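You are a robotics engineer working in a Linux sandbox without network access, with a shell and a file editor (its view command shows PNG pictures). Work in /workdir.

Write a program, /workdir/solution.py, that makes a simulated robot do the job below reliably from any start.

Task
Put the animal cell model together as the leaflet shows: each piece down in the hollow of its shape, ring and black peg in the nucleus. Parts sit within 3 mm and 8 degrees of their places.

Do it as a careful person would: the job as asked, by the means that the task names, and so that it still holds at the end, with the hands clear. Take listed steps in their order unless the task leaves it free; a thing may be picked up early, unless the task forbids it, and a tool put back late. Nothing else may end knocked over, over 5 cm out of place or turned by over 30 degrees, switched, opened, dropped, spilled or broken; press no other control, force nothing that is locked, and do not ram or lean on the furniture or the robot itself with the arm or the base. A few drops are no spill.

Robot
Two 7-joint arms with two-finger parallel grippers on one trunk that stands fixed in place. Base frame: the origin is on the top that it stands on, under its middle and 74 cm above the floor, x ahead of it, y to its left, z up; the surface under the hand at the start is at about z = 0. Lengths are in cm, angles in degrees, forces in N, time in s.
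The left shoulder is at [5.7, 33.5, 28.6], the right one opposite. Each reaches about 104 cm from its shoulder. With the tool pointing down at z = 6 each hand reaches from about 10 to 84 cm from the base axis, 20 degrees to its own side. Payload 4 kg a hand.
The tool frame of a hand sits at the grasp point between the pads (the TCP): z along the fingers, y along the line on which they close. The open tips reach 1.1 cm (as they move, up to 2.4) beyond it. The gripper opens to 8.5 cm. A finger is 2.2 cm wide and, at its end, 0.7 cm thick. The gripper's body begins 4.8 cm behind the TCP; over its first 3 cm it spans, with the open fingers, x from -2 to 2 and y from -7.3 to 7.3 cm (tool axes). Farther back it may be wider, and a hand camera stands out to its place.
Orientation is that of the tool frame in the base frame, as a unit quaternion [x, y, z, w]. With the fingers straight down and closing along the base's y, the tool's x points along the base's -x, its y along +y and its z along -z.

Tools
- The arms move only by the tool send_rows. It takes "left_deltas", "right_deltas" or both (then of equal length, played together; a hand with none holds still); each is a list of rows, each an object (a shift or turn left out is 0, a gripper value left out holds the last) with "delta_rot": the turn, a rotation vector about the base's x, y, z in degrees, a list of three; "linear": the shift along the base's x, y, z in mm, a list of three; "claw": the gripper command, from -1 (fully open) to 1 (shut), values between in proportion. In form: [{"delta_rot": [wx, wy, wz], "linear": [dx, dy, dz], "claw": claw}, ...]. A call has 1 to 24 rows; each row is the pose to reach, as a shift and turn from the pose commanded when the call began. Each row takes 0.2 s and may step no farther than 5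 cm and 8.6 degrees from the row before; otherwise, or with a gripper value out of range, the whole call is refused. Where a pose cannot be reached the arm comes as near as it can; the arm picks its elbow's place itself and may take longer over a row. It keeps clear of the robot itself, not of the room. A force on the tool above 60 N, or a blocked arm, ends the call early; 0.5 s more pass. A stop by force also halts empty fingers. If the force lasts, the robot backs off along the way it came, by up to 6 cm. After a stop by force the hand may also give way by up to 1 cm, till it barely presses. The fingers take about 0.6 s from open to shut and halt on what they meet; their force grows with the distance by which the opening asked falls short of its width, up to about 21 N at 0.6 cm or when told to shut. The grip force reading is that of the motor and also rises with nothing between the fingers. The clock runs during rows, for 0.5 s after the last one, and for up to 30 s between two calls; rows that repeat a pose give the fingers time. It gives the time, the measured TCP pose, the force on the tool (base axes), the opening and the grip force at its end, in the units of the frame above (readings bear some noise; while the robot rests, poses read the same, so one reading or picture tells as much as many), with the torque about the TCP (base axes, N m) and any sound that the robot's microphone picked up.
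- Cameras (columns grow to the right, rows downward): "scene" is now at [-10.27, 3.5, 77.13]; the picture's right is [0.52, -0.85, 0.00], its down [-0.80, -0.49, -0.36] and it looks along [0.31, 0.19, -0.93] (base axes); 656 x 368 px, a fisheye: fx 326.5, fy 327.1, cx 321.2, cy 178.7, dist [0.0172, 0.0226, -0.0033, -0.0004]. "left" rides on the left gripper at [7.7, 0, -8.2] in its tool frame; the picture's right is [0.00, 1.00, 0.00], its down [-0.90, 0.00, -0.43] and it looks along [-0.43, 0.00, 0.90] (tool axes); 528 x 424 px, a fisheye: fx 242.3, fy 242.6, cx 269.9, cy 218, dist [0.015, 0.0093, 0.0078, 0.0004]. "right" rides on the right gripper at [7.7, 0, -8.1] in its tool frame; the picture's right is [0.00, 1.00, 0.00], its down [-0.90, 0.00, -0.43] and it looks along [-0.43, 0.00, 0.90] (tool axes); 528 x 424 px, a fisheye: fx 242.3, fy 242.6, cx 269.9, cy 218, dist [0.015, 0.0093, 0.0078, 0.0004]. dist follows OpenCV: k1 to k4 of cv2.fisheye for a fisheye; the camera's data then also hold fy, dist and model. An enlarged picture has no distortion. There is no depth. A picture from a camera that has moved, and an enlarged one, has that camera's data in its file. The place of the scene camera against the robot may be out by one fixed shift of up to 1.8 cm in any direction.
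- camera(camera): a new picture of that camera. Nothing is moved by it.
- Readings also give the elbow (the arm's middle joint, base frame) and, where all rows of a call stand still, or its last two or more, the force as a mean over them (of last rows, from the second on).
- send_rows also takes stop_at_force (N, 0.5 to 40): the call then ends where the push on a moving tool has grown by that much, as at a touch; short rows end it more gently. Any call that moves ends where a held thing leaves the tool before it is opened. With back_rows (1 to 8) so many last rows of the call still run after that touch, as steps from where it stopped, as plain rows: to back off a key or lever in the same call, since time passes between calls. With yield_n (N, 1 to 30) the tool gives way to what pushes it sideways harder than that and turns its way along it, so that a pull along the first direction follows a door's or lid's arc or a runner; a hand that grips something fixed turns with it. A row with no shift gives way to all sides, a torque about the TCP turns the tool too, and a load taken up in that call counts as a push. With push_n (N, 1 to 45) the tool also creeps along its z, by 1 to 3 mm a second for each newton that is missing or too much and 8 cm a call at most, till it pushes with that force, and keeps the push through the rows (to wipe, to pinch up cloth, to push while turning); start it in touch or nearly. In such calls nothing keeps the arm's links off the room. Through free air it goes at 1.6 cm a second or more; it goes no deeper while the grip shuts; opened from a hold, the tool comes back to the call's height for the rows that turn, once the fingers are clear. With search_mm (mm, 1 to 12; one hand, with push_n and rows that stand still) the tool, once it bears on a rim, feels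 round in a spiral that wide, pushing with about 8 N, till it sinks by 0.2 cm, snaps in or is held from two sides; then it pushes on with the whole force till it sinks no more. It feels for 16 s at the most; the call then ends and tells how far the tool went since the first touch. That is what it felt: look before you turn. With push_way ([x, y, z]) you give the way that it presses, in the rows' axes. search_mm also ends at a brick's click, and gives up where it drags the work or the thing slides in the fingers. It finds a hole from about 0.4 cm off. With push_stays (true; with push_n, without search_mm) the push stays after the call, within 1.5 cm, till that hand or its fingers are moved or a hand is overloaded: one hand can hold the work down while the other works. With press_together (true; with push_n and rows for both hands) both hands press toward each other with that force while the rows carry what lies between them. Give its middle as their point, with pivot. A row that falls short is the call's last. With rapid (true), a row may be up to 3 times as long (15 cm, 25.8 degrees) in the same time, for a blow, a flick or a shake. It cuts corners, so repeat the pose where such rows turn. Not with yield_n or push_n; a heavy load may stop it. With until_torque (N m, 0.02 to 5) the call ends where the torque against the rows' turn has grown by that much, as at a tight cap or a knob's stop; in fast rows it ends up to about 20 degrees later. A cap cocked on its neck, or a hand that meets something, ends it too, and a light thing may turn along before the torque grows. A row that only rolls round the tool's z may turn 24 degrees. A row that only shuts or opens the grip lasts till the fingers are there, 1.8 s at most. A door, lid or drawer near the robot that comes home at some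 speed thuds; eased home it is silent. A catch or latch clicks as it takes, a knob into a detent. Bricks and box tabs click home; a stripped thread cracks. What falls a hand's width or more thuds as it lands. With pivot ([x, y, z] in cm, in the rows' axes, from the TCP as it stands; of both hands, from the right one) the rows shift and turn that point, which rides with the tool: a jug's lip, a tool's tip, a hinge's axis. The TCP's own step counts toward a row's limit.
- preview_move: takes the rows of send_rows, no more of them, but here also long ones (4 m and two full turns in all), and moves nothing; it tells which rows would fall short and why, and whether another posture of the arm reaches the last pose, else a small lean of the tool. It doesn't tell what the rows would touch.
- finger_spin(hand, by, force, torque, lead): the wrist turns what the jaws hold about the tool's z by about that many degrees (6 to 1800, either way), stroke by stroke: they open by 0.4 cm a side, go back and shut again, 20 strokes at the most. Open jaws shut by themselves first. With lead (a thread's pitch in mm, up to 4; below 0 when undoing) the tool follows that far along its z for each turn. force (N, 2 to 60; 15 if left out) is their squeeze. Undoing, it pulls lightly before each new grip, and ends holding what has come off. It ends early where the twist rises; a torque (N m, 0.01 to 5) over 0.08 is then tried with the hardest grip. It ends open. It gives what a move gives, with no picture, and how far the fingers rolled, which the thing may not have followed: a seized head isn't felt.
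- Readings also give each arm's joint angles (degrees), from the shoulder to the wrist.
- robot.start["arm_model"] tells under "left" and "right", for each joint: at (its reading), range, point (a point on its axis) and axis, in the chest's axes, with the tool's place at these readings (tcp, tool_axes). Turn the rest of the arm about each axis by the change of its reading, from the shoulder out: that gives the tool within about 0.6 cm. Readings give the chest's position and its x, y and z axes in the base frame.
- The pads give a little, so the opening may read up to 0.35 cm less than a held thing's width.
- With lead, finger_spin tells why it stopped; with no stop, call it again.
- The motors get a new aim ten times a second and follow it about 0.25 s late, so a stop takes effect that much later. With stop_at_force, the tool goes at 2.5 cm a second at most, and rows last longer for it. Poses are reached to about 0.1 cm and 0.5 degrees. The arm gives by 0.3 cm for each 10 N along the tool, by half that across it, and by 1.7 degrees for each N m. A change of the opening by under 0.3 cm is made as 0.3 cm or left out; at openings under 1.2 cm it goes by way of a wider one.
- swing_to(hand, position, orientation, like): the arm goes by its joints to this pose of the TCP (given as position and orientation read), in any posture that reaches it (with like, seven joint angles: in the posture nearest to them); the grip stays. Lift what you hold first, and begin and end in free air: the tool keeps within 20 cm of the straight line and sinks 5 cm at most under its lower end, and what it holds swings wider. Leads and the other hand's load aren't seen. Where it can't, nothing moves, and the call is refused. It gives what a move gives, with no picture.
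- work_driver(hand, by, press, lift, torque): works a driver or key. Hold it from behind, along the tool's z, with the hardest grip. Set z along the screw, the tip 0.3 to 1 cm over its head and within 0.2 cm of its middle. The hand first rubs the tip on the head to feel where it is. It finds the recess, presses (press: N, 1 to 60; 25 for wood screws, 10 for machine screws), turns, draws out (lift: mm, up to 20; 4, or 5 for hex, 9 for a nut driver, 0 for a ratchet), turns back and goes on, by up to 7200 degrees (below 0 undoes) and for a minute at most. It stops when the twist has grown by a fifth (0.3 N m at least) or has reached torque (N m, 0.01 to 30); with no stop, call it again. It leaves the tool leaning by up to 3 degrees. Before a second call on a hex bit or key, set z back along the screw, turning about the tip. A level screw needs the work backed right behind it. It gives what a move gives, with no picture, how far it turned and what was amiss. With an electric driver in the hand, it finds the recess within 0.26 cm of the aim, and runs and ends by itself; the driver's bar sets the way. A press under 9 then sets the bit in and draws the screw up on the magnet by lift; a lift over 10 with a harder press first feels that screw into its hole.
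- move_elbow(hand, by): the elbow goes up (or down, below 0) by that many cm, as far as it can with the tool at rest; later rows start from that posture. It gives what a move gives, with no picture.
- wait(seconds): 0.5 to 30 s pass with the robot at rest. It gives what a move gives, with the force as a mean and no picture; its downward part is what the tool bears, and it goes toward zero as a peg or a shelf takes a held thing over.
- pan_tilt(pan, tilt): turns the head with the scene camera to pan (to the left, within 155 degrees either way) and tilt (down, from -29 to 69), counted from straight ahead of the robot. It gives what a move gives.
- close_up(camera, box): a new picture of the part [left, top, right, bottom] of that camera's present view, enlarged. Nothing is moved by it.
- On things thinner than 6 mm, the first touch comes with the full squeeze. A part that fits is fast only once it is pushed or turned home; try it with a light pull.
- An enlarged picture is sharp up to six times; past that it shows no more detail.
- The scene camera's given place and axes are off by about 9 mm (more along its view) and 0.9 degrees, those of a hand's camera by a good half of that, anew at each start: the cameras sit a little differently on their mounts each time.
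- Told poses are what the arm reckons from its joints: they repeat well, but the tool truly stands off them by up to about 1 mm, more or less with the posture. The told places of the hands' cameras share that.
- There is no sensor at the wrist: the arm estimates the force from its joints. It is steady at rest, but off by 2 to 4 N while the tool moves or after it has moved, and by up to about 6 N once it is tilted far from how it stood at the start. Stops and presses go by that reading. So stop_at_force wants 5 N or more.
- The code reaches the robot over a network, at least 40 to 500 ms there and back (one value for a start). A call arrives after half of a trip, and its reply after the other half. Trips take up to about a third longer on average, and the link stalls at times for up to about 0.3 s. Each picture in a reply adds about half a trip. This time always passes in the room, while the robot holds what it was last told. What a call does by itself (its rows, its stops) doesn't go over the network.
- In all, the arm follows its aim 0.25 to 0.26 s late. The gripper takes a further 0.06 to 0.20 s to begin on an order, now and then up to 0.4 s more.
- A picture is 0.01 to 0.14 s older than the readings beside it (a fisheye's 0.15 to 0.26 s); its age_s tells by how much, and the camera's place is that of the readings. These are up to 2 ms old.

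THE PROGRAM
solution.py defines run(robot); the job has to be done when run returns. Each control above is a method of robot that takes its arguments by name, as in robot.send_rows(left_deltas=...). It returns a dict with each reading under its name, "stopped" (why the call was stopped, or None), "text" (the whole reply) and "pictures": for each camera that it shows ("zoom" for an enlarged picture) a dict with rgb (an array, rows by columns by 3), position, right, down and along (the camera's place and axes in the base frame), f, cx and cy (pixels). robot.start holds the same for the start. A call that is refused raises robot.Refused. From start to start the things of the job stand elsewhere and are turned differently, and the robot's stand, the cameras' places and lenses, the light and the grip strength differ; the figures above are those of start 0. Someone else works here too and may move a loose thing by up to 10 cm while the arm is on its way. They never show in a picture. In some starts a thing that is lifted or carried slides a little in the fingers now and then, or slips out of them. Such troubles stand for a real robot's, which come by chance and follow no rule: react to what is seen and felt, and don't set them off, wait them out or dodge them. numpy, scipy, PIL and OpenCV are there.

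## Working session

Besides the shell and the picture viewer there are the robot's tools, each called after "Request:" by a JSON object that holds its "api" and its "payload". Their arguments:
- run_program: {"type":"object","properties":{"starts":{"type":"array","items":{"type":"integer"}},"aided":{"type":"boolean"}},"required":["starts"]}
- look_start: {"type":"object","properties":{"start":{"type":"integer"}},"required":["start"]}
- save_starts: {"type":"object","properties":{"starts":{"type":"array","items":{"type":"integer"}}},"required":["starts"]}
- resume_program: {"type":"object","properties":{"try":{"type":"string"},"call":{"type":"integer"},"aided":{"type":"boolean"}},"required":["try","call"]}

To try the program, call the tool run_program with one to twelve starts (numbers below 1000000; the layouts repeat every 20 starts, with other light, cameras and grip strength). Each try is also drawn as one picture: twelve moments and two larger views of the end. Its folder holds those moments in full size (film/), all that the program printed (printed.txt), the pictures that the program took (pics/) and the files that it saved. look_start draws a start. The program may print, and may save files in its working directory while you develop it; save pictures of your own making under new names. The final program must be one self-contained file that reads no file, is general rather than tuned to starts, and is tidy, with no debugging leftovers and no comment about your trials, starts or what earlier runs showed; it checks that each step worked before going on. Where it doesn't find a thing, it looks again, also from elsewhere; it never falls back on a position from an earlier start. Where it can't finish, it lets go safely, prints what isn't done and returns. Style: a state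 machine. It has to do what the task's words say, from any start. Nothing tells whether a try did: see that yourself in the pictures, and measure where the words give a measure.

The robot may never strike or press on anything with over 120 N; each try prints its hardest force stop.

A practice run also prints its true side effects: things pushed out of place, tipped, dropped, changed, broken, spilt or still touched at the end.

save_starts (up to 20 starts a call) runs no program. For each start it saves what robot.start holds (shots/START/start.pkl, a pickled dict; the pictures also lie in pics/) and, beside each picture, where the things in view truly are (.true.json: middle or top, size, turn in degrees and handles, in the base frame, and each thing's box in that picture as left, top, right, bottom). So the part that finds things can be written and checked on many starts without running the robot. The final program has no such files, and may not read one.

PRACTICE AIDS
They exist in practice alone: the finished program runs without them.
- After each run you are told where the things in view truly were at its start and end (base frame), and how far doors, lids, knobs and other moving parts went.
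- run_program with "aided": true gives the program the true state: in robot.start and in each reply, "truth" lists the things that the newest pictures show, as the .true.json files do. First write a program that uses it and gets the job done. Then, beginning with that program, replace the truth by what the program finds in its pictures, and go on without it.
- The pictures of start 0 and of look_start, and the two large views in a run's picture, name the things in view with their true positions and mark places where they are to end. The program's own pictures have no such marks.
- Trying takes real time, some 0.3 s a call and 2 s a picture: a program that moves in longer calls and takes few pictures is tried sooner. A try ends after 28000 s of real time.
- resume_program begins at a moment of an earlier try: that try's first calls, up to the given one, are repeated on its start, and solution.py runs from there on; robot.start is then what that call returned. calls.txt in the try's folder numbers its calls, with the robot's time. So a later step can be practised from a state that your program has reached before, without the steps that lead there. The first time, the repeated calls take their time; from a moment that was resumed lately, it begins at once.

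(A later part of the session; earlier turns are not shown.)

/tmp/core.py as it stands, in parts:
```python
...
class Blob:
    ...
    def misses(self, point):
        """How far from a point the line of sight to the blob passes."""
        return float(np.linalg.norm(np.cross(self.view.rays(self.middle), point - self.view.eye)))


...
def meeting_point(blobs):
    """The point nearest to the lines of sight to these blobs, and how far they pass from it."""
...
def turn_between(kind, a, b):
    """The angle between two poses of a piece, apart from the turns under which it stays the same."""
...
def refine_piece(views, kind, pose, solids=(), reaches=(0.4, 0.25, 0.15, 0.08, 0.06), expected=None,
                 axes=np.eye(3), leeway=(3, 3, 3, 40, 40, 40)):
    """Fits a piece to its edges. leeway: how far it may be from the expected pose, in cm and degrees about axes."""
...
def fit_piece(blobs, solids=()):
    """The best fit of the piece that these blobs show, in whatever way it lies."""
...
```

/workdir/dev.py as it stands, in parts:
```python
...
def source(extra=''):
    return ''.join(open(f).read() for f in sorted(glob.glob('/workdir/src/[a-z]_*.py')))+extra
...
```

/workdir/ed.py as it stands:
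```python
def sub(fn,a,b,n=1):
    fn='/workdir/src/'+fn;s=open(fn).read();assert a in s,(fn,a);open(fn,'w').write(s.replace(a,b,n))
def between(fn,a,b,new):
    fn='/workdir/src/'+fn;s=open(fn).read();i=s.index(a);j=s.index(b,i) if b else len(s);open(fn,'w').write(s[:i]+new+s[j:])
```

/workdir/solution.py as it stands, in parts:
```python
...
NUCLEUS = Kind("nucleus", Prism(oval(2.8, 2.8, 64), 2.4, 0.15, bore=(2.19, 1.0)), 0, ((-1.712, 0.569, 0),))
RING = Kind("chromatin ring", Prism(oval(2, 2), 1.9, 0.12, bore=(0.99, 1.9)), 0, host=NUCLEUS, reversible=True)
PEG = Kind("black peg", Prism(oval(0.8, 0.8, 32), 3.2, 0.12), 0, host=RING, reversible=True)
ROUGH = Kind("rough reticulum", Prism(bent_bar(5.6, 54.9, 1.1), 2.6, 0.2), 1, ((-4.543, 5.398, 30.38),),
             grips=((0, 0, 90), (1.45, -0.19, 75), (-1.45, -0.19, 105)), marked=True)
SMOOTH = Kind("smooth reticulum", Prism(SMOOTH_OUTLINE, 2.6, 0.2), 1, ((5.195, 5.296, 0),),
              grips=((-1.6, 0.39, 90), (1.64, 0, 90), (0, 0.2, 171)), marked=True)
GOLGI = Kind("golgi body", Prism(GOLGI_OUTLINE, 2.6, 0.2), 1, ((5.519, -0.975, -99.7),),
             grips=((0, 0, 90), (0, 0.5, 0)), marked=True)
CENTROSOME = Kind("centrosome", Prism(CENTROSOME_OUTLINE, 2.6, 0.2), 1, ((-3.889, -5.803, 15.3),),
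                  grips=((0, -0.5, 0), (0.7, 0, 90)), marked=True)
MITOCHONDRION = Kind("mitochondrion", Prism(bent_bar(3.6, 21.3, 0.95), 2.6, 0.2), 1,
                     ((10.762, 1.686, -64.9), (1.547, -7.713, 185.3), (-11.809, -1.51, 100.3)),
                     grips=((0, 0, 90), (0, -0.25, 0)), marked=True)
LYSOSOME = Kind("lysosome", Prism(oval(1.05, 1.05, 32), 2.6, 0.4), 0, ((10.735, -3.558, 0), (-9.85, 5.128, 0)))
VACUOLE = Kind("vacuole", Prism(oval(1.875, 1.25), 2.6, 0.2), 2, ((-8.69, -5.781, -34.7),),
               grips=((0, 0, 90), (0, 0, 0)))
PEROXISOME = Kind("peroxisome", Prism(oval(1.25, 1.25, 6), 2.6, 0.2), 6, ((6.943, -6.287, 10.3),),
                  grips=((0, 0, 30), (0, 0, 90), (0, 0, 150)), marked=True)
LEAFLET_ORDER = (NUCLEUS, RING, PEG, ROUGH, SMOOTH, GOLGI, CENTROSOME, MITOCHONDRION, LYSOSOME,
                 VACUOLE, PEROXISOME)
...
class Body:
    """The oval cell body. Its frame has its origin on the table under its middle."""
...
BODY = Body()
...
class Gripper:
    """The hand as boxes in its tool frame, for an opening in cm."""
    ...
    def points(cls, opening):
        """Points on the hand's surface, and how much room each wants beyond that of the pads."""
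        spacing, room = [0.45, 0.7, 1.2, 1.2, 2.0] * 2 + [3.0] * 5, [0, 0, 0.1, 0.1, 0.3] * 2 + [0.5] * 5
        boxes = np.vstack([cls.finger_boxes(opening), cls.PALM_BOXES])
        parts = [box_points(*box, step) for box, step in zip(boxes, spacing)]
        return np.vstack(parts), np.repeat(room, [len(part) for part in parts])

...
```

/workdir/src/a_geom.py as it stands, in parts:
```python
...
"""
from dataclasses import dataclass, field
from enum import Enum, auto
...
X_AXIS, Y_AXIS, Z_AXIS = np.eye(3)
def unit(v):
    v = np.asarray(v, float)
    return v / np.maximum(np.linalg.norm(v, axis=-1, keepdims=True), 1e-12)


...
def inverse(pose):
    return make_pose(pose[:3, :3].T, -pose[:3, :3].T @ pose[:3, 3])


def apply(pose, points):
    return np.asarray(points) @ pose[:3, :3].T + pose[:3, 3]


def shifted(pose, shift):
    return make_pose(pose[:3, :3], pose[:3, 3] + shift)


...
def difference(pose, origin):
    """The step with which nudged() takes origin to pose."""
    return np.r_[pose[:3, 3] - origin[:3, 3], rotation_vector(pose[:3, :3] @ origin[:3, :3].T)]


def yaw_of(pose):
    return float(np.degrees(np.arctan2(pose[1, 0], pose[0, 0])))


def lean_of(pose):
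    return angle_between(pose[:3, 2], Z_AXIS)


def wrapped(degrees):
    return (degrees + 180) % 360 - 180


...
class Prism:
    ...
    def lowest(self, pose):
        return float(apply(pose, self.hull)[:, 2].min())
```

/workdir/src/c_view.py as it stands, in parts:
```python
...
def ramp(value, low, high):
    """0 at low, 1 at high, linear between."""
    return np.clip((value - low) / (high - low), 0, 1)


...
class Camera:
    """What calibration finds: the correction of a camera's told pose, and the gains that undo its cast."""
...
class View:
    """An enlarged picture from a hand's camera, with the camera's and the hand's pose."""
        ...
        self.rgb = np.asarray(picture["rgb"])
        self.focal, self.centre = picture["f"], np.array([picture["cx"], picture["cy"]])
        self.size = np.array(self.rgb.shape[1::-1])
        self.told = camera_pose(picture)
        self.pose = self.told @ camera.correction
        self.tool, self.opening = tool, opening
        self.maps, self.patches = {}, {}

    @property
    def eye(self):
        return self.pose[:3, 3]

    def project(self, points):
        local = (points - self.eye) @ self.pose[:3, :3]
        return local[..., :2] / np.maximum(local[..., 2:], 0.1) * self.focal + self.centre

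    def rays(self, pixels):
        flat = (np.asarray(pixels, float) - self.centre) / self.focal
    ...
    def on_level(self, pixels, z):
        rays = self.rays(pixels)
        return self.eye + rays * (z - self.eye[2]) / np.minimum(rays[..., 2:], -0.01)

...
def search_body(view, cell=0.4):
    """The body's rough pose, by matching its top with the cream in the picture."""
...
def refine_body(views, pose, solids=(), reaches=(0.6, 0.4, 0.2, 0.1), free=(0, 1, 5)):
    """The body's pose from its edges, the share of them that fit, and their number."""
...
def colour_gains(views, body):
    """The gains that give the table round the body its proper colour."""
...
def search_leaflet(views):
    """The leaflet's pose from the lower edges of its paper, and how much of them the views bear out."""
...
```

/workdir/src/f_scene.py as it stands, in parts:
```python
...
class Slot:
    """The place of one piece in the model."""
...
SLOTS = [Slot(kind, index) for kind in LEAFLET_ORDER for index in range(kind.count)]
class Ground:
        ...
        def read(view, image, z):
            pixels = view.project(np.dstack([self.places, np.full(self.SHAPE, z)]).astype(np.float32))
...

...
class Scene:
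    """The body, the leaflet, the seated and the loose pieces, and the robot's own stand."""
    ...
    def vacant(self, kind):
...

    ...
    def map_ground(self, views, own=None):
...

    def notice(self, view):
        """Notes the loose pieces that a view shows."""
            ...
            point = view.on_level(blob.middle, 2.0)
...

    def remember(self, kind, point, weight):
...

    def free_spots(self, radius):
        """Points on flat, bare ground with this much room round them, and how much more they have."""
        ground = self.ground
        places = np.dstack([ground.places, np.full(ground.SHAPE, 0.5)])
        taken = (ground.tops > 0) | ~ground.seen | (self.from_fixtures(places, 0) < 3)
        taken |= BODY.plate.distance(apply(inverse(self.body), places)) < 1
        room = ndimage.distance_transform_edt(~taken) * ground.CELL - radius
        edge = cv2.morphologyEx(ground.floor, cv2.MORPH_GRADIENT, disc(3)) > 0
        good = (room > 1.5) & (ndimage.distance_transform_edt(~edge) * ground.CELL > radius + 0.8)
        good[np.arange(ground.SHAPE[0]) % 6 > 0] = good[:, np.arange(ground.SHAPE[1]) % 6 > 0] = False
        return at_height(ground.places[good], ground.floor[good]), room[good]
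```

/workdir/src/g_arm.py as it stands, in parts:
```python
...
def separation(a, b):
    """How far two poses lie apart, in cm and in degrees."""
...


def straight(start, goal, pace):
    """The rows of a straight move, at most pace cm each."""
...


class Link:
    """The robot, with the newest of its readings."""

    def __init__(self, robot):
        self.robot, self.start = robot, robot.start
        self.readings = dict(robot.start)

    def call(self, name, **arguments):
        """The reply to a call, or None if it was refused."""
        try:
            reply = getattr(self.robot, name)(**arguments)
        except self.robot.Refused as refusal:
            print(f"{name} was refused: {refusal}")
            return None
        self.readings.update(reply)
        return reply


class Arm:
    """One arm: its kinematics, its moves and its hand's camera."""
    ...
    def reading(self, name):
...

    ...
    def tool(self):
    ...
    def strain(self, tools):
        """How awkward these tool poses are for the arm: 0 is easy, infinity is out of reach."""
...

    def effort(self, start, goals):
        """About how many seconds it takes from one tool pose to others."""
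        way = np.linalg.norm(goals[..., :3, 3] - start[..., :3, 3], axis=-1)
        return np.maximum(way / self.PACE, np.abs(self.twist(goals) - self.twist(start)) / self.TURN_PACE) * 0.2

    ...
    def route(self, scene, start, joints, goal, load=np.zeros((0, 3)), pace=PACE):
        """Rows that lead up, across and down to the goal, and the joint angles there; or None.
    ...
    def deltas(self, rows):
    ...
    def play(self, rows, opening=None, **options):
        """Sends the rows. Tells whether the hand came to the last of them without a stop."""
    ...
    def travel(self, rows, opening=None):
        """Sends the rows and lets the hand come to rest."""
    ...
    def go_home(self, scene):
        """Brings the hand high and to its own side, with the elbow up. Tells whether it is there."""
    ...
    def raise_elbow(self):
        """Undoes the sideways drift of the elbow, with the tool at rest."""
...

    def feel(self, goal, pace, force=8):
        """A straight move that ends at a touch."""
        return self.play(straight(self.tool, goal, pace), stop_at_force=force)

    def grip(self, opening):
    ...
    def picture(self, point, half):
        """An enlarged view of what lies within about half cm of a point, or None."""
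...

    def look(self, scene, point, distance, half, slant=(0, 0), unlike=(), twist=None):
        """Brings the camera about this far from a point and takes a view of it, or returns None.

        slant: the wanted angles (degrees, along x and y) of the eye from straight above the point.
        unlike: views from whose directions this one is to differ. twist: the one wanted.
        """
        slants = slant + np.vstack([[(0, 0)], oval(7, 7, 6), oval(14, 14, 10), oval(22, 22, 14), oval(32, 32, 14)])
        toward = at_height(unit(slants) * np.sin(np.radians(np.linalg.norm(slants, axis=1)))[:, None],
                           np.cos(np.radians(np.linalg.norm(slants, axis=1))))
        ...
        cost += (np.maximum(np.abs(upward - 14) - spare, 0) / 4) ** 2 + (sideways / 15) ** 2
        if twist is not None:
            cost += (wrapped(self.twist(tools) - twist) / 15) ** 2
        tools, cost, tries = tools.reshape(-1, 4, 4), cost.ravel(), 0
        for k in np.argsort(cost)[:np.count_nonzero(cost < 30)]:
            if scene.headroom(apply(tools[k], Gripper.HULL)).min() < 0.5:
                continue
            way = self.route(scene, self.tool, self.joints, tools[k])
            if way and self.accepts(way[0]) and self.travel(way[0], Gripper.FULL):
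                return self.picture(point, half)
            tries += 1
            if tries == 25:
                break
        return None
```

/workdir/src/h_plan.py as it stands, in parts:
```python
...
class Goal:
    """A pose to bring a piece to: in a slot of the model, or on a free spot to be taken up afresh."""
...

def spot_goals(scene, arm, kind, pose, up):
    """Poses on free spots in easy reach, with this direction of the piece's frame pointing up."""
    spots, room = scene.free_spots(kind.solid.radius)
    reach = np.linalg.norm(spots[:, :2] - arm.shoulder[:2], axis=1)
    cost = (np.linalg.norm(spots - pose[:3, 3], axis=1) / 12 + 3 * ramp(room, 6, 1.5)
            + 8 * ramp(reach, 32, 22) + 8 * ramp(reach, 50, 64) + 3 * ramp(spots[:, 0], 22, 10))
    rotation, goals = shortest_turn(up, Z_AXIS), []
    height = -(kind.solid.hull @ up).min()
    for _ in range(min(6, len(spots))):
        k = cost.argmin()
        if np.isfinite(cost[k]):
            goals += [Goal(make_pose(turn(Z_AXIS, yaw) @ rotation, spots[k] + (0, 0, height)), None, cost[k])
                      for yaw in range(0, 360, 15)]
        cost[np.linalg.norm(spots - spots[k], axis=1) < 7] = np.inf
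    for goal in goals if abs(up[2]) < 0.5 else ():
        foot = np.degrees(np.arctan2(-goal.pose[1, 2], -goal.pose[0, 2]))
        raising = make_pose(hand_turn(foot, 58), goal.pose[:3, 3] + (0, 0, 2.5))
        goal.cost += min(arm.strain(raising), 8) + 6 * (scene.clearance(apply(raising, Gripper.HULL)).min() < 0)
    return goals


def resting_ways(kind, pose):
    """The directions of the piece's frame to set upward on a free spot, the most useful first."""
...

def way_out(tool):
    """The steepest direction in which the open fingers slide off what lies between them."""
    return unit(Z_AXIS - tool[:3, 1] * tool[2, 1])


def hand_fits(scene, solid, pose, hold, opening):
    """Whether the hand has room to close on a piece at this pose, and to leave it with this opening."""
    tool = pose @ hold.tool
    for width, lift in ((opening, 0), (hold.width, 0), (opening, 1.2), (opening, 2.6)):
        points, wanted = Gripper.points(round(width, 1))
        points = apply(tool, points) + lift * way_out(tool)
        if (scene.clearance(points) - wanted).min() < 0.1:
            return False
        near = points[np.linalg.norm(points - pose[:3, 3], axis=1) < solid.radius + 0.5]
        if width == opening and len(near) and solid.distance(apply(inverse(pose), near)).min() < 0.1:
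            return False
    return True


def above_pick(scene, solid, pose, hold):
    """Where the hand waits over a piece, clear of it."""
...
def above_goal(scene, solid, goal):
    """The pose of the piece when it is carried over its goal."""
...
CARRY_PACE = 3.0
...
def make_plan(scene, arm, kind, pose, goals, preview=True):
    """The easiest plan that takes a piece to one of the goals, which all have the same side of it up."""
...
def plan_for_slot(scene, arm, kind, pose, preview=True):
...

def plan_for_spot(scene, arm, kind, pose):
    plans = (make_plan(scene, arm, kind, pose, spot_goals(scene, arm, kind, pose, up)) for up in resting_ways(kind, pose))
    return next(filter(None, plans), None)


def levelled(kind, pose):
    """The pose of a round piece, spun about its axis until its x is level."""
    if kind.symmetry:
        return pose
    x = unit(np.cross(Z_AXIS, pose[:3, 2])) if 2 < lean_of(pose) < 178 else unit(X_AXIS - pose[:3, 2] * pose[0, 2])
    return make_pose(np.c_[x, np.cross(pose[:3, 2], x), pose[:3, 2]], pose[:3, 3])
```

```bash
cd /workdir && python3 - <<'E'
from ed import *
sub('g_arm.py','''    def effort(self, start, goals):''','''    def discomfort(self, points, margin=0):
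        """How awkward it is to work at these points of the table; 0 where it is easy."""
        span = np.linalg.norm(points[..., :2] - self.shoulder[:2], axis=-1)
        return (6 * ramp(span - margin, 27, 17) + 3 * ramp(span + 2 * margin, 62, 71)
                + 50 * ramp(span + margin, 72, 85))

    def effort(self, start, goals):''')
sub('g_arm.py','unlike=(), twist=None):','unlike=(), twist=None, opening=Gripper.FULL):')
sub('g_arm.py','self.travel(way[0], Gripper.FULL)','self.travel(way[0], opening)')
sub('g_arm.py','''    def feel(self, goal, pace, force=8):
        """A straight move that ends at a touch."""
        return self.play(straight(self.tool, goal, pace), stop_at_force=force)
''','''    def go(self, scene, goal, load=np.zeros((0, 3)), pace=PACE, opening=None):
        """Travels above the pieces to a pose. Tells whether the hand is there."""
        way = self.route(scene, self.tool, self.joints, goal, load, pace)
        return bool(way) and self.travel(way[0], opening)

    def feel(self, goal, pace, force=8):
        """A straight move that ends at a touch."""
        return self.play(straight(self.tool, goal, pace), stop_at_force=force)

    def feel_round(self, radius):
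        """Bears lightly on a rim and feels round it for the hole."""
        self.link.call("send_rows", **self.deltas([self.tool] * 2), push_n=8, push_way=[0, 0, -1], search_mm=10 * radius)

    def back_out(self, height):
        """Rises by this height, the way that the fingers slide off what lies between them."""
        way = way_out(self.tool)
        return self.play(straight(self.tool, shifted(self.tool, way * height / way[2]), 1.3))
''')
sub('g_arm.py','''class Link:''','''def way_out(tool):
    """The steepest direction in which the open fingers slide off what lies between them."""
    return unit(Z_AXIS - tool[:3, 1] * tool[2, 1])


class Link:''')
between('h_plan.py','def way_out','def hand_fits','')
sub('h_plan.py','def spot_goals(scene, arm, kind, pose, up):\n    """Poses on free spots in easy reach,','def spot_goals(scene, arms, kind, pose, up):\n    """Poses on free spots in easy reach of these arms,')
between('h_plan.py','    reach = np.linalg.norm(spots','    rotation, goals','''    cost = np.linalg.norm(spots - pose[:3, 3], axis=1) / 12 + 3 * ramp(room, 6, 1.5) + 3 * ramp(spots[:, 0], 22, 10)
    cost += 2 * sum(arm.discomfort(spots, 5) for arm in arms)
''')
sub('h_plan.py','min(arm.strain(raising), 8)','min(arms[0].strain(raising), 8)')
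between('h_plan.py','def plan_for_spot','def levelled','''def plan_for_spot(scene, arm, taker, kind, pose):
    """A plan that sets a piece on a free spot, standing if it can be, for the taker to go on from."""
    plans = (make_plan(scene, arm, kind, pose, spot_goals(scene, (arm, taker), kind, pose, up))
             for up in resting_ways(kind, pose))
    return next(filter(None, plans), None)


''')
sub('f_scene.py','''    def free_spots(self''','''    def forget(self, kind, pose):
        """Drops the sightings that belong to a piece at this pose."""
        def belongs(sighting):
            gap = kind.solid.distance(apply(inverse(pose), np.r_[sighting.point[:2], pose[2, 3]]))
            return gap < (2.0 if sighting.kind is kind else 0.3)

        self.sightings = [sighting for sighting in self.sightings if not belongs(sighting)]

    def is_in(self, slot, pose):
        """Whether a piece at this pose sits in this slot."""
        place = self.body @ slot.pose
        offset = pose[:3, 3] - place[:3, 3]
        return bool(np.linalg.norm(offset[:2]) < (0.36 if slot.kind.host else 0.28) and abs(offset[2]) < 0.3
                    and turn_between(slot.kind, pose, place) < 7.5)

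    def seat(self, slot, pose):
        local = inverse(self.body) @ pose
        self.seated[slot] = shifted(slot.pose, np.r_[np.clip(local[:2, 3] - slot.pose[:2, 3], -0.2, 0.2), 0])
        self.forget(slot.kind, pose)

    def track_body(self, views, solids=()):
        """Measures the body afresh in views from near. Tells whether it is still about where it was."""
        pose, share, count = refine_body(views, self.body, self.solids()[1:] + list(solids), free=(0, 1, 2, 5))
        if share > 0.55 and count > 25 and abs(pose[2, 3]) < 0.5:
            self.body = pose
            return True
        return False

    def free_spots(self''')
E
cat > src/i_job.py <<'E'


# ---------------------------------------------------------------------------------------------
# The job
# ---------------------------------------------------------------------------------------------

class State(Enum):
    START = auto()
    FIND_BODY = auto()
    CALIBRATE = auto()
    SURVEY = auto()
    CHOOSE = auto()
    SEEK = auto()
    INSPECT = auto()
    PLAN = auto()
    GRASP = auto()
    CARRY = auto()
    ALIGN = auto()
    INSERT = auto()
    CHECK = auto()
    SET_DOWN = auto()
    PUT_BACK = auto()
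    DROPPED = auto()
    REVIEW = auto()
    PARK = auto()
    DONE = auto()


class Job:
    """The state machine. Each state has a method of its name, which returns the next state."""
    TRIES_PER_PIECE, SEARCHES, REVIEWS, MOST_STEPS = 14, 4, 3, 1500

    def __init__(self, robot):
        link = Link(robot)
        self.arm, self.idle = Arm(link, "right"), Arm(link, "left")
        self.scene = Scene([self.arm.shoulder, self.idle.shoulder])
        self.calibrated = set()
        self.overviews = []
        self.tries, self.searches = Counter(), Counter()
        self.body_searches = self.reviews = 0
        self.kind = self.point = self.pose = self.move = self.in_hand = self.grip_width = None
        self.swapped, self.misses = False, 0

    def run(self):
        state = State.START
        for _ in range(self.MOST_STEPS):
            state = getattr(self, state.name.lower())()
            if state is State.DONE:
                return
        self.park()

    # Finding the way about

    def start(self):
        self.idle.go_home(self.scene)
        self.arm.go_home(self.scene)
        return State.FIND_BODY

    def find_body(self):
        self.body_searches += 1
        if self.body_searches > 5 or not self.locate_body() or not self.locate_leaflet():
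            return State.PARK
        return State.CALIBRATE

    def calibrate(self):
        arm, scene, sightings = self.arm, self.scene, []
        side = np.sign(arm.twist(arm.tool))
        for along, distance, slant, twist in ((0, 36, (-14, 8), 110), (9, 20, (0, 0), 30), (-9, 20, (0, 0), 30),
                                              (0, 22, (-12, -8), -70)):
            view = arm.look(scene, apply(scene.body, (along, 0, Body.TOP)), distance, distance / 2, slant, twist=side * twist)
            if view:
                pose, share, _ = refine_body([view], scene.body, (), (1.2, 0.8, 0.5, 0.3, 0.15, 0.1), range(6))
                sightings += [(view, pose)] * (share > 0.5)
        if len(sightings) < 3:
            return State.FIND_BODY
        camera, body, error = calibrate(sightings)
        if error > 0.035:
            return State.FIND_BODY
        arm.camera, scene.body = camera, body
        if not self.calibrated:
            scene.leaflet = search_leaflet([view.through(camera) for view in self.overviews])[0]
        self.calibrated.add(arm)
        self.take_in(sightings[0][0].through(camera))
        return State.SURVEY

    def survey(self):
        self.sweep((12, 0))
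        if self.idle in self.calibrated:
            return State.CHOOSE
        self.swap()
        return State.CALIBRATE

    # Choosing the next piece and finding out how it lies

    def choose(self):
        scene = self.scene
        kinds = [kind for kind in LEAFLET_ORDER if scene.vacant(kind) and not (kind.host and scene.vacant(kind.host))
                 and self.tries[kind] < self.TRIES_PER_PIECE * kind.count]
        if not kinds:
            return State.REVIEW
        self.kind = kind = kinds[0]
        least = 0.45 if self.searches[kind] < self.SEARCHES - 1 else 0.15
        known = sorted((sighting for sighting in scene.sightings if sighting.kind is kind and sighting.weight > least),
                       key=lambda sighting: -sighting.weight)[:len(scene.vacant(kind))]
        if not known:
            return State.SEEK
        sighting = min(known, key=lambda s: np.linalg.norm(s.point - self.arm.tool[:3, 3]) + 40 * (s.weight < 0.7))
        scene.sightings.remove(sighting)
        return self.turn_to(sighting.point)

    def seek(self):
        """Looks for a missing piece: round the body, then all over the table from ever new sides."""
        scene, count = self.scene, self.searches[self.kind]
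        self.searches[self.kind] += 1
        if count >= self.SEARCHES:
            self.tries[self.kind] = self.TRIES_PER_PIECE * self.kind.count
        elif count == 0:
            for along in (-14, 14):
                self.look_round(scene.body[:3, 3] + (along, 0, 2))
        else:
            for _ in range(2):
                self.sweep(((-12, 0), (0, 18), (0, -18))[count % 3], (0, 21, 41, 56))
                self.swap()
        return State.CHOOSE

    def inspect(self):
        scene, kind = self.scene, self.kind
        self.tries[kind] += 1
        if self.tries[kind] > self.TRIES_PER_PIECE * kind.count:
            return State.CHOOSE
        self.arm.raise_elbow()
        blobs = []
        for _ in range(2):
            blobs.append(self.sight(blobs))
            if blobs[-1] is None:
                return self.lost()
        self.point, apart = meeting_point(blobs)
        if apart > 0.8 or not -0.5 < self.point[2] < 9:
            self.point = blobs[-1].view.on_level(blobs[-1].middle, 2.0)
            return self.lost()
        if BODY.plate.distance(apply(inverse(scene.body), self.point)) < 2:
            scene.track_body([blob.view for blob in blobs])
        fit = fit_piece(blobs, scene.solids())
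        lying = lean_of(fit.pose) > 45
        if fit.quality < 0.6 or lying and not kind.reversible:
            ends = [sign * 42 * unit(fit.pose[:2, 2]) for sign in (1, -1)] if lying else [(0, 0)]
            for slant in ends:
                blobs += filter(None, [self.sight(blobs, slant)])
            fit = fit_piece(blobs, scene.solids())
        if fit.quality < 0.4:
            return State.CHOOSE
        self.pose = levelled(kind, fit.pose)
        scene.forget(kind, self.pose)
        for slot in scene.vacant(kind):
            if scene.is_in(slot, self.pose):
                scene.seat(slot, self.pose)
                return State.CHOOSE
        scene.map_ground([blob.view for blob in blobs], (kind.solid, self.pose))
        return State.PLAN

    def plan(self):
        scene, kind, pose = self.scene, self.kind, self.pose
        move = plan_for_slot(scene, self.arm, kind, pose)
        if not self.swapped and (move is None or move.cost > 9):
            rival = plan_for_slot(scene, self.idle, kind, pose, preview=False)
            if rival and (move is None or rival.cost + 4 < move.cost):
                return self.hand_over()
        taker = min((self.arm, self.idle), key=lambda arm: self.slot_discomfort(arm) + (arm is self.idle))
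        self.move = move or plan_for_spot(scene, self.arm, taker, kind, pose)
        if self.move:
            return State.GRASP
        if not self.swapped:
            return self.hand_over()
        self.tries[kind] += 3
        scene.remember(kind, self.point, 0.5)
        return State.CHOOSE

    # Moving a piece

    def grasp(self):
        arm, scene, kind, move = self.arm, self.scene, self.kind, self.move
        if not arm.go(scene, above_pick(scene, kind.solid, move.pose, move.hold), opening=move.opening):
            return State.INSPECT
        view = arm.picture(move.pose[:3, 3], kind.solid.radius + 2)
        fit = refine_piece([view], kind, move.pose, scene.solids(), leeway=(1, 1, 0.01, 0.1, 0.1, 10 if kind.symmetry else 0.1))
        shift, angle = separation(fit.pose, move.pose)
        if fit.quality < 0.35 or shift > 0.45 or angle > 7:
            return State.INSPECT
        move.pose = fit.pose
        pick = move.pose @ move.hold.tool
        arm.play([shifted(pick, way_out(pick) * ((arm.tool - pick)[:3, 3] @ way_out(pick)))])
        arm.feel(pick, 0.5)
        short = apply(inverse(pick), arm.tool[:3, 3])
        if np.linalg.norm(short) < 0.3:
            arm.grip(0)
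            self.grip_width = arm.opening
            if abs(self.grip_width - move.hold.width + 0.1) < 0.45:
                self.in_hand = shifted(inverse(move.hold.tool), -short * (1, 0, 1))
                self.misses = 0
                arm.back_out(above_pick(scene, kind.solid, move.pose, move.hold)[2, 3] - arm.tool[2, 3])
                return State.CARRY if self.holding() else State.DROPPED
            arm.grip(move.opening)
        arm.back_out(4)
        return State.INSPECT

    def carry(self):
        move = self.move
        if not self.bring(above_goal(self.scene, self.kind.solid, move.goal)):
            return State.PUT_BACK if self.holding() else State.DROPPED
        return State.ALIGN if move.goal.slot else State.SET_DOWN

    def align(self):
        """Brings the piece just over its hollow, measuring both in the same pictures."""
        arm, slot = self.arm, self.move.goal.slot
        for height in (0.5, 0.35):
            if not self.holding():
                return State.DROPPED
            body = self.scene.body
            view = arm.picture(self.held[:3, 3] - (0, 0, 1), max(6.5, self.kind.solid.radius + 1.5))
            self.measure_held(view)
            found = self.scene.track_body([view], [(self.kind.solid, self.held)])
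            if not found:
                arm.back_out(4)
                found = self.locate_body(opening=None)
            self.move.goal.pose = self.scene.body @ inverse(body) @ self.move.goal.pose
            self.misses += not found
            if not found or separation(self.scene.body, body)[0] > 1 or self.held[2, 3] > 15:
                self.misses += 1
                return State.CARRY if found and self.misses < 4 else State.PUT_BACK
            over = self.tool_at_goal(slot.sunk + height)
            arm.play([shifted(over, (0, 0, max(arm.tool[2, 3] - over[2, 3], 0)))])
            if not arm.feel(over, 0.5):
                arm.back_out(0.6)
        return State.INSERT

    def insert(self):
        arm, slot = self.arm, self.move.goal.slot
        goal = self.tool_at_goal(0)
        arm.feel(goal, 0.25)
        if self.misses and arm.tool[2, 3] - goal[2, 3] > slot.sunk - 0.45:
            arm.feel_round(0.4)
        if not self.holding():
            return State.DROPPED
        if arm.tool[2, 3] - goal[2, 3] > slot.sunk - 0.45:
            self.misses += 1
            arm.back_out(1.5 if self.misses < 3 else 3)
            return State.ALIGN if self.misses < 3 else State.PUT_BACK
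        self.let_go(self.move.release)
        return State.CHECK

    def check(self):
        slot, scene = self.move.goal.slot, self.scene
        self.point = (scene.body @ slot.pose)[:3, 3]
        view = self.arm.picture(self.point, max(6.5, self.kind.solid.radius + 1.5))
        scene.track_body([view], [(self.kind.solid, scene.body @ slot.pose)])
        return State.CHOOSE if self.confirm(slot, view) else State.INSPECT

    def set_down(self):
        """Sets the piece on its free spot, to be taken up afresh."""
        self.measure_held(self.arm.picture(self.held[:3, 3], self.kind.solid.radius + 2))
        goal = self.tool_at_goal(-0.25)
        self.arm.play([shifted(goal, (0, 0, self.arm.tool[2, 3] - goal[2, 3]))])
        if self.arm.feel(shifted(goal, (0, 0, 1.0)), 0.5):
            self.arm.feel(goal, 0.2, force=6)
        if not self.holding():
            return State.DROPPED
        point = self.held[:3, 3]
        self.let_go(self.move.release)
        return self.turn_to(point)

    def put_back(self):
        """Returns the piece to where it was taken, or failing that lowers it where it is."""
        move = self.move
        move.goal, move.release = Goal(move.pose), move.opening
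        if not self.bring(above_goal(self.scene, self.kind.solid, move.goal)):
            if not self.holding():
                return State.DROPPED
            move.goal = Goal(shifted(self.held, (0, 0, -self.kind.solid.lowest(self.held))))
        return State.SET_DOWN

    def dropped(self):
        print(f"The {self.kind.name} slipped from the fingers.")
        self.point = np.r_[self.held[:2, 3], 2.0]
        self.let_go(min(self.grip_width + 0.6, Gripper.FULL))
        return self.lost()

    # Finishing

    def review(self):
        """Looks the whole model over, and takes up again whatever is not in its place."""
        scene, wrong = self.scene, []
        self.reviews += 1
        if self.reviews > self.REVIEWS or not self.locate_body():
            return State.PARK
        for along in (-6.5, 6.5):
            view = self.arm.look(scene, apply(scene.body, (along, 0, 4)), 26, 11.5)
            if view:
                scene.track_body([view])
            wrong += [slot for slot in list(scene.seated) if slot.pose[0, 3] * along > 0 and not self.confirm(slot, view)]
        for slot in wrong:
            del scene.seated[slot]
            scene.remember(slot.kind, (scene.body @ slot.pose)[:3, 3], 1.0)
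        if len(scene.seated) == len(SLOTS):
            return State.PARK
        self.tries, self.searches = Counter({kind: count // 2 for kind, count in self.tries.items()}), Counter()
        return State.CHOOSE

    def park(self):
        if self.holding():
            self.put_back()
            self.set_down()
        self.arm.go_home(self.scene)
        missing = [slot.kind.name for slot in SLOTS if slot not in self.scene.seated]
        print(f"Not in place: {', '.join(missing)}." if missing else "The cell model is complete.")
        return State.DONE

    # Looking

    def locate_body(self, opening=Gripper.FULL):
        """Finds the body from high above, from one place after another."""
        for x, y in ((32, 5), (30, -12), (30, 22), (42, 5), (22, 5)):
            view = self.arm.look(self.scene, np.array([x, y, 2.0]), 46, 24, (8, 0), opening=opening)
            if view:
                body = refine_body([view], search_body(view), (), (0.8, 0.5, 0.3, 0.2))[0]
                solids = [(slot.kind.solid, body @ pose) for slot, pose in self.scene.seated.items()]
                _, share, count = refine_body([view], body, solids, (0.4, 0.3, 0.2, 0.15), range(6))
                if share > 0.45 and count > 60:
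                    self.scene.body = refine_body([view], body, solids, (0.4, 0.3, 0.2))[0]
                    self.overviews = [view]
                    return True
        print("The cell body was not found.")
        return False

    def locate_leaflet(self):
        """Finds the leaflet in the overview, or else in views of the far side of the table."""
        camera = Camera(self.arm.camera.correction, self.arm.camera.gains * colour_gains(self.overviews, self.scene.body))
        for y in (5, -15, 25, None):
            leaflet, share = search_leaflet([view.through(camera) for view in self.overviews])
            if share > 0.4:
                self.scene.leaflet = leaflet
                return True
            if y is not None:
                self.overviews += filter(None, [self.arm.look(self.scene, np.array([52.0, y, 6]), 46, 26, (-22, 0))])
        print("The leaflet was not found.")
        return False

    def take_in(self, view):
        if view:
            self.scene.notice(view)
            self.scene.map_ground([view])

    def sweep(self, slant, rows=(21, 41)):
        """Looks over the arm's own side of the table."""
        for aside in rows:
            middle = np.array([33, self.scene.body[1, 3] + np.sign(self.arm.shoulder[1]) * aside, 1])
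            view = self.arm.look(self.scene, middle, 38, 22, slant)
            if view:
                self.take_in(view)
                for along in (-11, 11):
                    self.take_in(self.arm.picture(middle + (along, 0, 0), 14))

    def look_round(self, point):
        view = self.arm.look(self.scene, point, 33, 16)
        self.take_in(view)
        return view

    def sight(self, earlier, slant=(0, 0)):
        """The piece's blob in a view from near, from another side than the earlier blobs."""
        half = max(7, self.kind.solid.radius + 2.7)
        view = self.arm.look(self.scene, self.point, 21, half, slant, [blob.view for blob in earlier])
        for _ in range(2):
            blobs = [blob for blob in self.scene.blobs(view, [self.kind]) if blob.misses(self.point) < 5] if view else []
            blob = max(blobs, key=lambda blob: blob.weight - 0.12 * blob.misses(self.point), default=None)
            if blob is None:
                return None
            centred = blob.misses(self.point) < 2
            if not earlier:
                self.point = view.on_level(blob.middle, self.point[2])
            if blob.whole and centred:
                break
            view = self.arm.picture(view.on_level(blob.middle, self.point[2]), half)
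        return blob

    def lost(self):
        """Looks round the place where the piece was last thought to be."""
        self.scene.sightings = [s for s in self.scene.sightings
                                if s.kind is not self.kind or np.linalg.norm(s.point[:2] - self.point[:2]) > 12]
        self.look_round(self.point)
        return State.CHOOSE

    def confirm(self, slot, view):
        """Whether a piece sits in its slot, by this view or else by two more from near."""
        scene, kind = self.scene, slot.kind
        spin = 10 if kind.symmetry else 0.1
        if view:
            fit = refine_piece([view], kind, scene.body @ slot.pose, scene.solids(slot), (0.3, 0.2, 0.12, 0.08, 0.06),
                               leeway=(1, 1, 0.01, 0.1, 0.1, spin))
            if fit.quality > 0.5 and scene.is_in(slot, fit.pose):
                scene.seat(slot, fit.pose)
                return True
        views = []
        for _ in range(2):
            views += filter(None, [self.arm.look(scene, (scene.body @ slot.pose)[:3, 3], 19, 7, unlike=views)])
        if len(views) == 2 and scene.track_body(views):
            fit = refine_piece(views, kind, scene.body @ slot.pose, scene.solids(slot), leeway=(1, 1, 1, 5, 5, spin))
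            if fit.quality > 0.4 and scene.is_in(slot, fit.pose):
                scene.seat(slot, fit.pose)
                return True
        return False

    # Choosing and changing hands

    def slot_discomfort(self, arm):
        return min(arm.discomfort((self.scene.body @ slot.pose)[:3, 3]) for slot in self.scene.vacant(self.kind))

    def turn_to(self, point):
        """Takes up the piece at this point with the arm that suits it best."""
        self.point, self.swapped = point, False
        active, idle = (arm.discomfort(point) + self.slot_discomfort(arm) for arm in (self.arm, self.idle))
        if idle + 2 < active:
            self.swap()
        return State.INSPECT

    def swap(self):
        self.arm.go_home(self.scene)
        self.arm, self.idle = self.idle, self.arm

    def hand_over(self):
        self.swap()
        self.swapped = True
        return State.INSPECT

    # The piece in the hand

    @property
    def held(self):
        return self.arm.tool @ self.in_hand

    def holding(self):
        return self.in_hand is not None and self.arm.opening > max(self.grip_width - 0.5, 0.6)

    def measure_held(self, view):
        fit = refine_piece([view], self.kind, self.held, self.scene.solids(), axes=self.arm.tool[:3, :3],
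                           leeway=(0.1, 0.1, 0.1, 1, 4, 1.5))
        if fit.quality > 0.35:
            self.in_hand = inverse(self.arm.tool) @ fit.pose

    def tool_at_goal(self, height):
        """The tool's pose with the piece this high over its goal."""
        goal, offset = self.move.goal, np.array([0, 0, height], float)
        if goal.slot and goal.slot.kind.host:
            host = Slot(goal.slot.kind.host, 0)
            offset += 0.7 * self.scene.body[:3, :3] @ (self.scene.seated[host] - host.pose)[:3, 3]
        return shifted(goal.pose, offset) @ inverse(self.in_hand)

    def bring(self, pose):
        """Carries the piece to a pose. Tells whether it is there, still in the hand."""
        load = apply(self.in_hand, self.kind.solid.surface[::3])
        return self.arm.go(self.scene, pose @ inverse(self.in_hand), load, CARRY_PACE) and self.holding()

    def let_go(self, opening):
        self.arm.grip(opening)
        self.in_hand = None
        self.arm.back_out(4)


def run(robot):
    Job(robot).run()
E
python3 - <<'E'
from ed import *
sub('a_geom.py','from dataclasses','from collections import Counter\nfrom dataclasses')
sub('c_view.py','''    @property
    def eye(self):''','''    def through(self, camera):
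        """The same picture under another calibration."""
        return View(self.picture, camera, self.tool, self.opening)

    @property
    def eye(self):''')
E
cat > trace.py <<'E'


# ======== development tracing ========
import pickle,time,traceback,builtins
_log=open('log.txt','w');_REC=[];_J=[None];_notes=[]
def print(*a):builtins.print(*a,file=_log,flush=True)
_KN={'model nucleus':NUCLEUS,'chromatin ring':RING,'model nucleolus':PEG,'rough reticulum':ROUGH,'smooth reticulum':SMOOTH,'golgi body':GOLGI,'model centrosome':CENTROSOME,'model mitochondrion':MITOCHONDRION,'model lysosome':LYSOSOME,'model vacuole':VACUOLE,'model peroxisome':PEROXISOME}
def _r(a,n=2):return np.round(np.array(a,float),n).tolist()
def _truth(link):
    t=link.readings.get('truth') or []
    if isinstance(t,dict): t=[x for v in t.values() for x in (v if isinstance(v,list) else [])]
    return t
def _wrap(obj,name,after):
    f=getattr(obj,name) if not isinstance(obj,dict) else obj[name]
    def g(*a,**k):
        r=f(*a,**k);after(r,*a,**k);return r
    if isinstance(obj,dict):obj[name]=g
    else:setattr(obj,name,g)
def _call(r,link,name,**k):
    if r and r.get('stopped'):print('    !',name,r['stopped'][:110])
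    if r and name=='preview_move' and 'short' in r['text']:print('    ! preview',r['text'][:200])
    if r and name=='send_rows' and 'search_mm' in k:print('    ! search',r['text'][-300:].replace('\n',' '))
    if r and 'sound' in r['text']:print('    ! sound',[l for l in r['text'].split('\n') if 'sound' in l])
_wrap(Link,'call',_call)
def _pic(v,arm,point,half):
    if v is None:return
    j=_J[0];v.number=len(_REC);sc=j.scene
    _REC.append(dict(picture={k:x for k,x in v.picture.items() if k!='rgb'},png=cv2.imencode('.png',v.rgb)[1],tool=v.tool,opening=v.opening,side=arm.side,camera=(arm.camera.correction,arm.camera.gains),state=j.state,kind=j.kind and j.kind.name,point=point,body=sc.body,leaflet=sc.leaflet,seated={(s.kind.name,s.index):p for s,p in sc.seated.items()},in_hand=j.in_hand,truth=_truth(arm.link),clock=arm.link.readings['clock']))
_wrap(Arm,'picture',_pic)
_wrap(Arm,'look',lambda v,arm,sc,p,*a,**k:v or print('    ! no view',arm.side,_r(p,0)))
_wrap(Arm,'go',lambda r,arm,*a,**k:r or print('    ! go failed',arm.side,_r(arm.tool[:3,3],1),_r(a[1][:3,3],1),arm.reading('joint angles')))
_wrap(Arm,'go_home',lambda r,arm,*a,**k:r or print('    ! home failed',arm.side))
_wrap(globals(),'fit_piece',lambda f,b,*a:print('    fit',[x.view.number for x in b],f'q{f.quality:.2f}',_r(f.pose[:3,3]),f'lean {lean_of(f.pose):.0f}'))
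_wrap(globals(),'calibrate',lambda r,s:print('    cal',len(s),_r(difference(r[0].correction,np.eye(4))*([1]*3+[57.3]*3)),_r(r[1][:3,3]),f'{yaw_of(r[1]):.1f} e{r[2]:.3f}',_r(r[0].gains)))
_wrap(globals(),'search_leaflet',lambda r,v:print('    leaflet',_r(r[0][:2,3],1),f'{r[1]:.2f}'))
_wrap(globals(),'refine_body',lambda r,v,p,*a,**k:print('    body',[getattr(x,'number','') for x in v],_r(r[0][:3,3]-p[:3,3]),f'{wrapped(yaw_of(r[0])-yaw_of(p)):.1f} s{r[1]:.2f} n{r[2]}'))
def _rp(f,views,kind,pose,*a,**k):
    if 'leeway' in k and k['leeway'][0]!=3:
        d=difference(f.pose,pose);ax=k.get('axes',np.eye(3));print('    refit',[v.number for v in views],kind.name[:6],f'q{f.quality:.2f} n{f.count}',_r(d[:3]@ax),_r(np.degrees(d[3:]@ax),1))
_wrap(globals(),'refine_piece',_rp)
def _feel(r,arm,goal,*a,**k):print('    feel',r,_r(arm.tool[:3,3]-goal[:3,3]),'F',arm.reading('force'),'w',arm.opening)
_wrap(Arm,'feel',_feel)
_wrap(Arm,'grip',lambda r,arm,o:print('    grip',round(o,2),'->',arm.opening,arm.reading('grip_force')))
def _state(name):
    f=getattr(Job,name)
    def g(j):
        _J[0]=j;j.state=name;t=time.process_time();r=f(j);m=j.move
        more=''
        if name=='plan' and r is State.GRASP:
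            tl=lambda T:round(np.degrees(np.arcsin(T[2,0])))
            more=f"{'slot' if m.goal.slot else 'SPOT'} {_r(m.goal.pose[:2,3],0)} tilt {tl(m.pose@m.hold.tool)}/{tl(m.goal.pose@m.hold.tool)} w{m.hold.width:.2f} +{m.opening-m.hold.width:.1f}/{m.release-m.hold.width:.1f} c{m.cost:.1f}"
        if name=='choose' and r is State.INSPECT:more=str(_r(j.point,0))
        print(f"{j.arm.link.readings['clock']:.0f} {j.arm.side[0]} {j.kind.name[:6] if j.kind else ''} {name}->{r.name} cpu{time.process_time()-t:.1f}",more)
        usual={'start':'FIND_BODY','find_body':'CALIBRATE','calibrate':'SURVEY','survey':'CHOOSE CALIBRATE','choose':'INSPECT REVIEW','inspect':'PLAN','plan':'GRASP','grasp':'CARRY','carry':'ALIGN','align':'INSERT','insert':'CHECK','check':'CHOOSE','review':'PARK','park':'DONE'}
        if r.name not in usual.get(name,''):_notes.append(f"{j.kind.name[:4] if j.kind else ''}:{name[:5]}>{r.name[:5]}")
        if j.arm.link.readings['clock']>LIMIT:raise TimeoutError
        return r
    setattr(Job,name,g)
for _s in State:
    if _s is not State.DONE:_state(_s.name.lower())
LIMIT=1100
def run(robot):
    t0=time.time();j=Job(robot)
    try:j.run()
    except Exception:
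        print(traceback.format_exc());builtins.print(traceback.format_exc()[-400:])
    pickle.dump(_REC,open('rec.pkl','wb'))
    builtins.print(len(j.scene.seated),'seated; clock',round(j.arm.link.readings['clock']),'real',round(time.time()-t0),' '.join(_notes)[:500])
E
cat > mk.py <<'E'
import dev,sys
open('/workdir/solution.py','w').write(dev.source('' if 'final' in sys.argv else open('/workdir/trace.py').read()))
E
python3 mk.py && cd /tmp && python3 -c "import sys;sys.path.insert(0,'/workdir');import solution"
```

```text
(no output)
```

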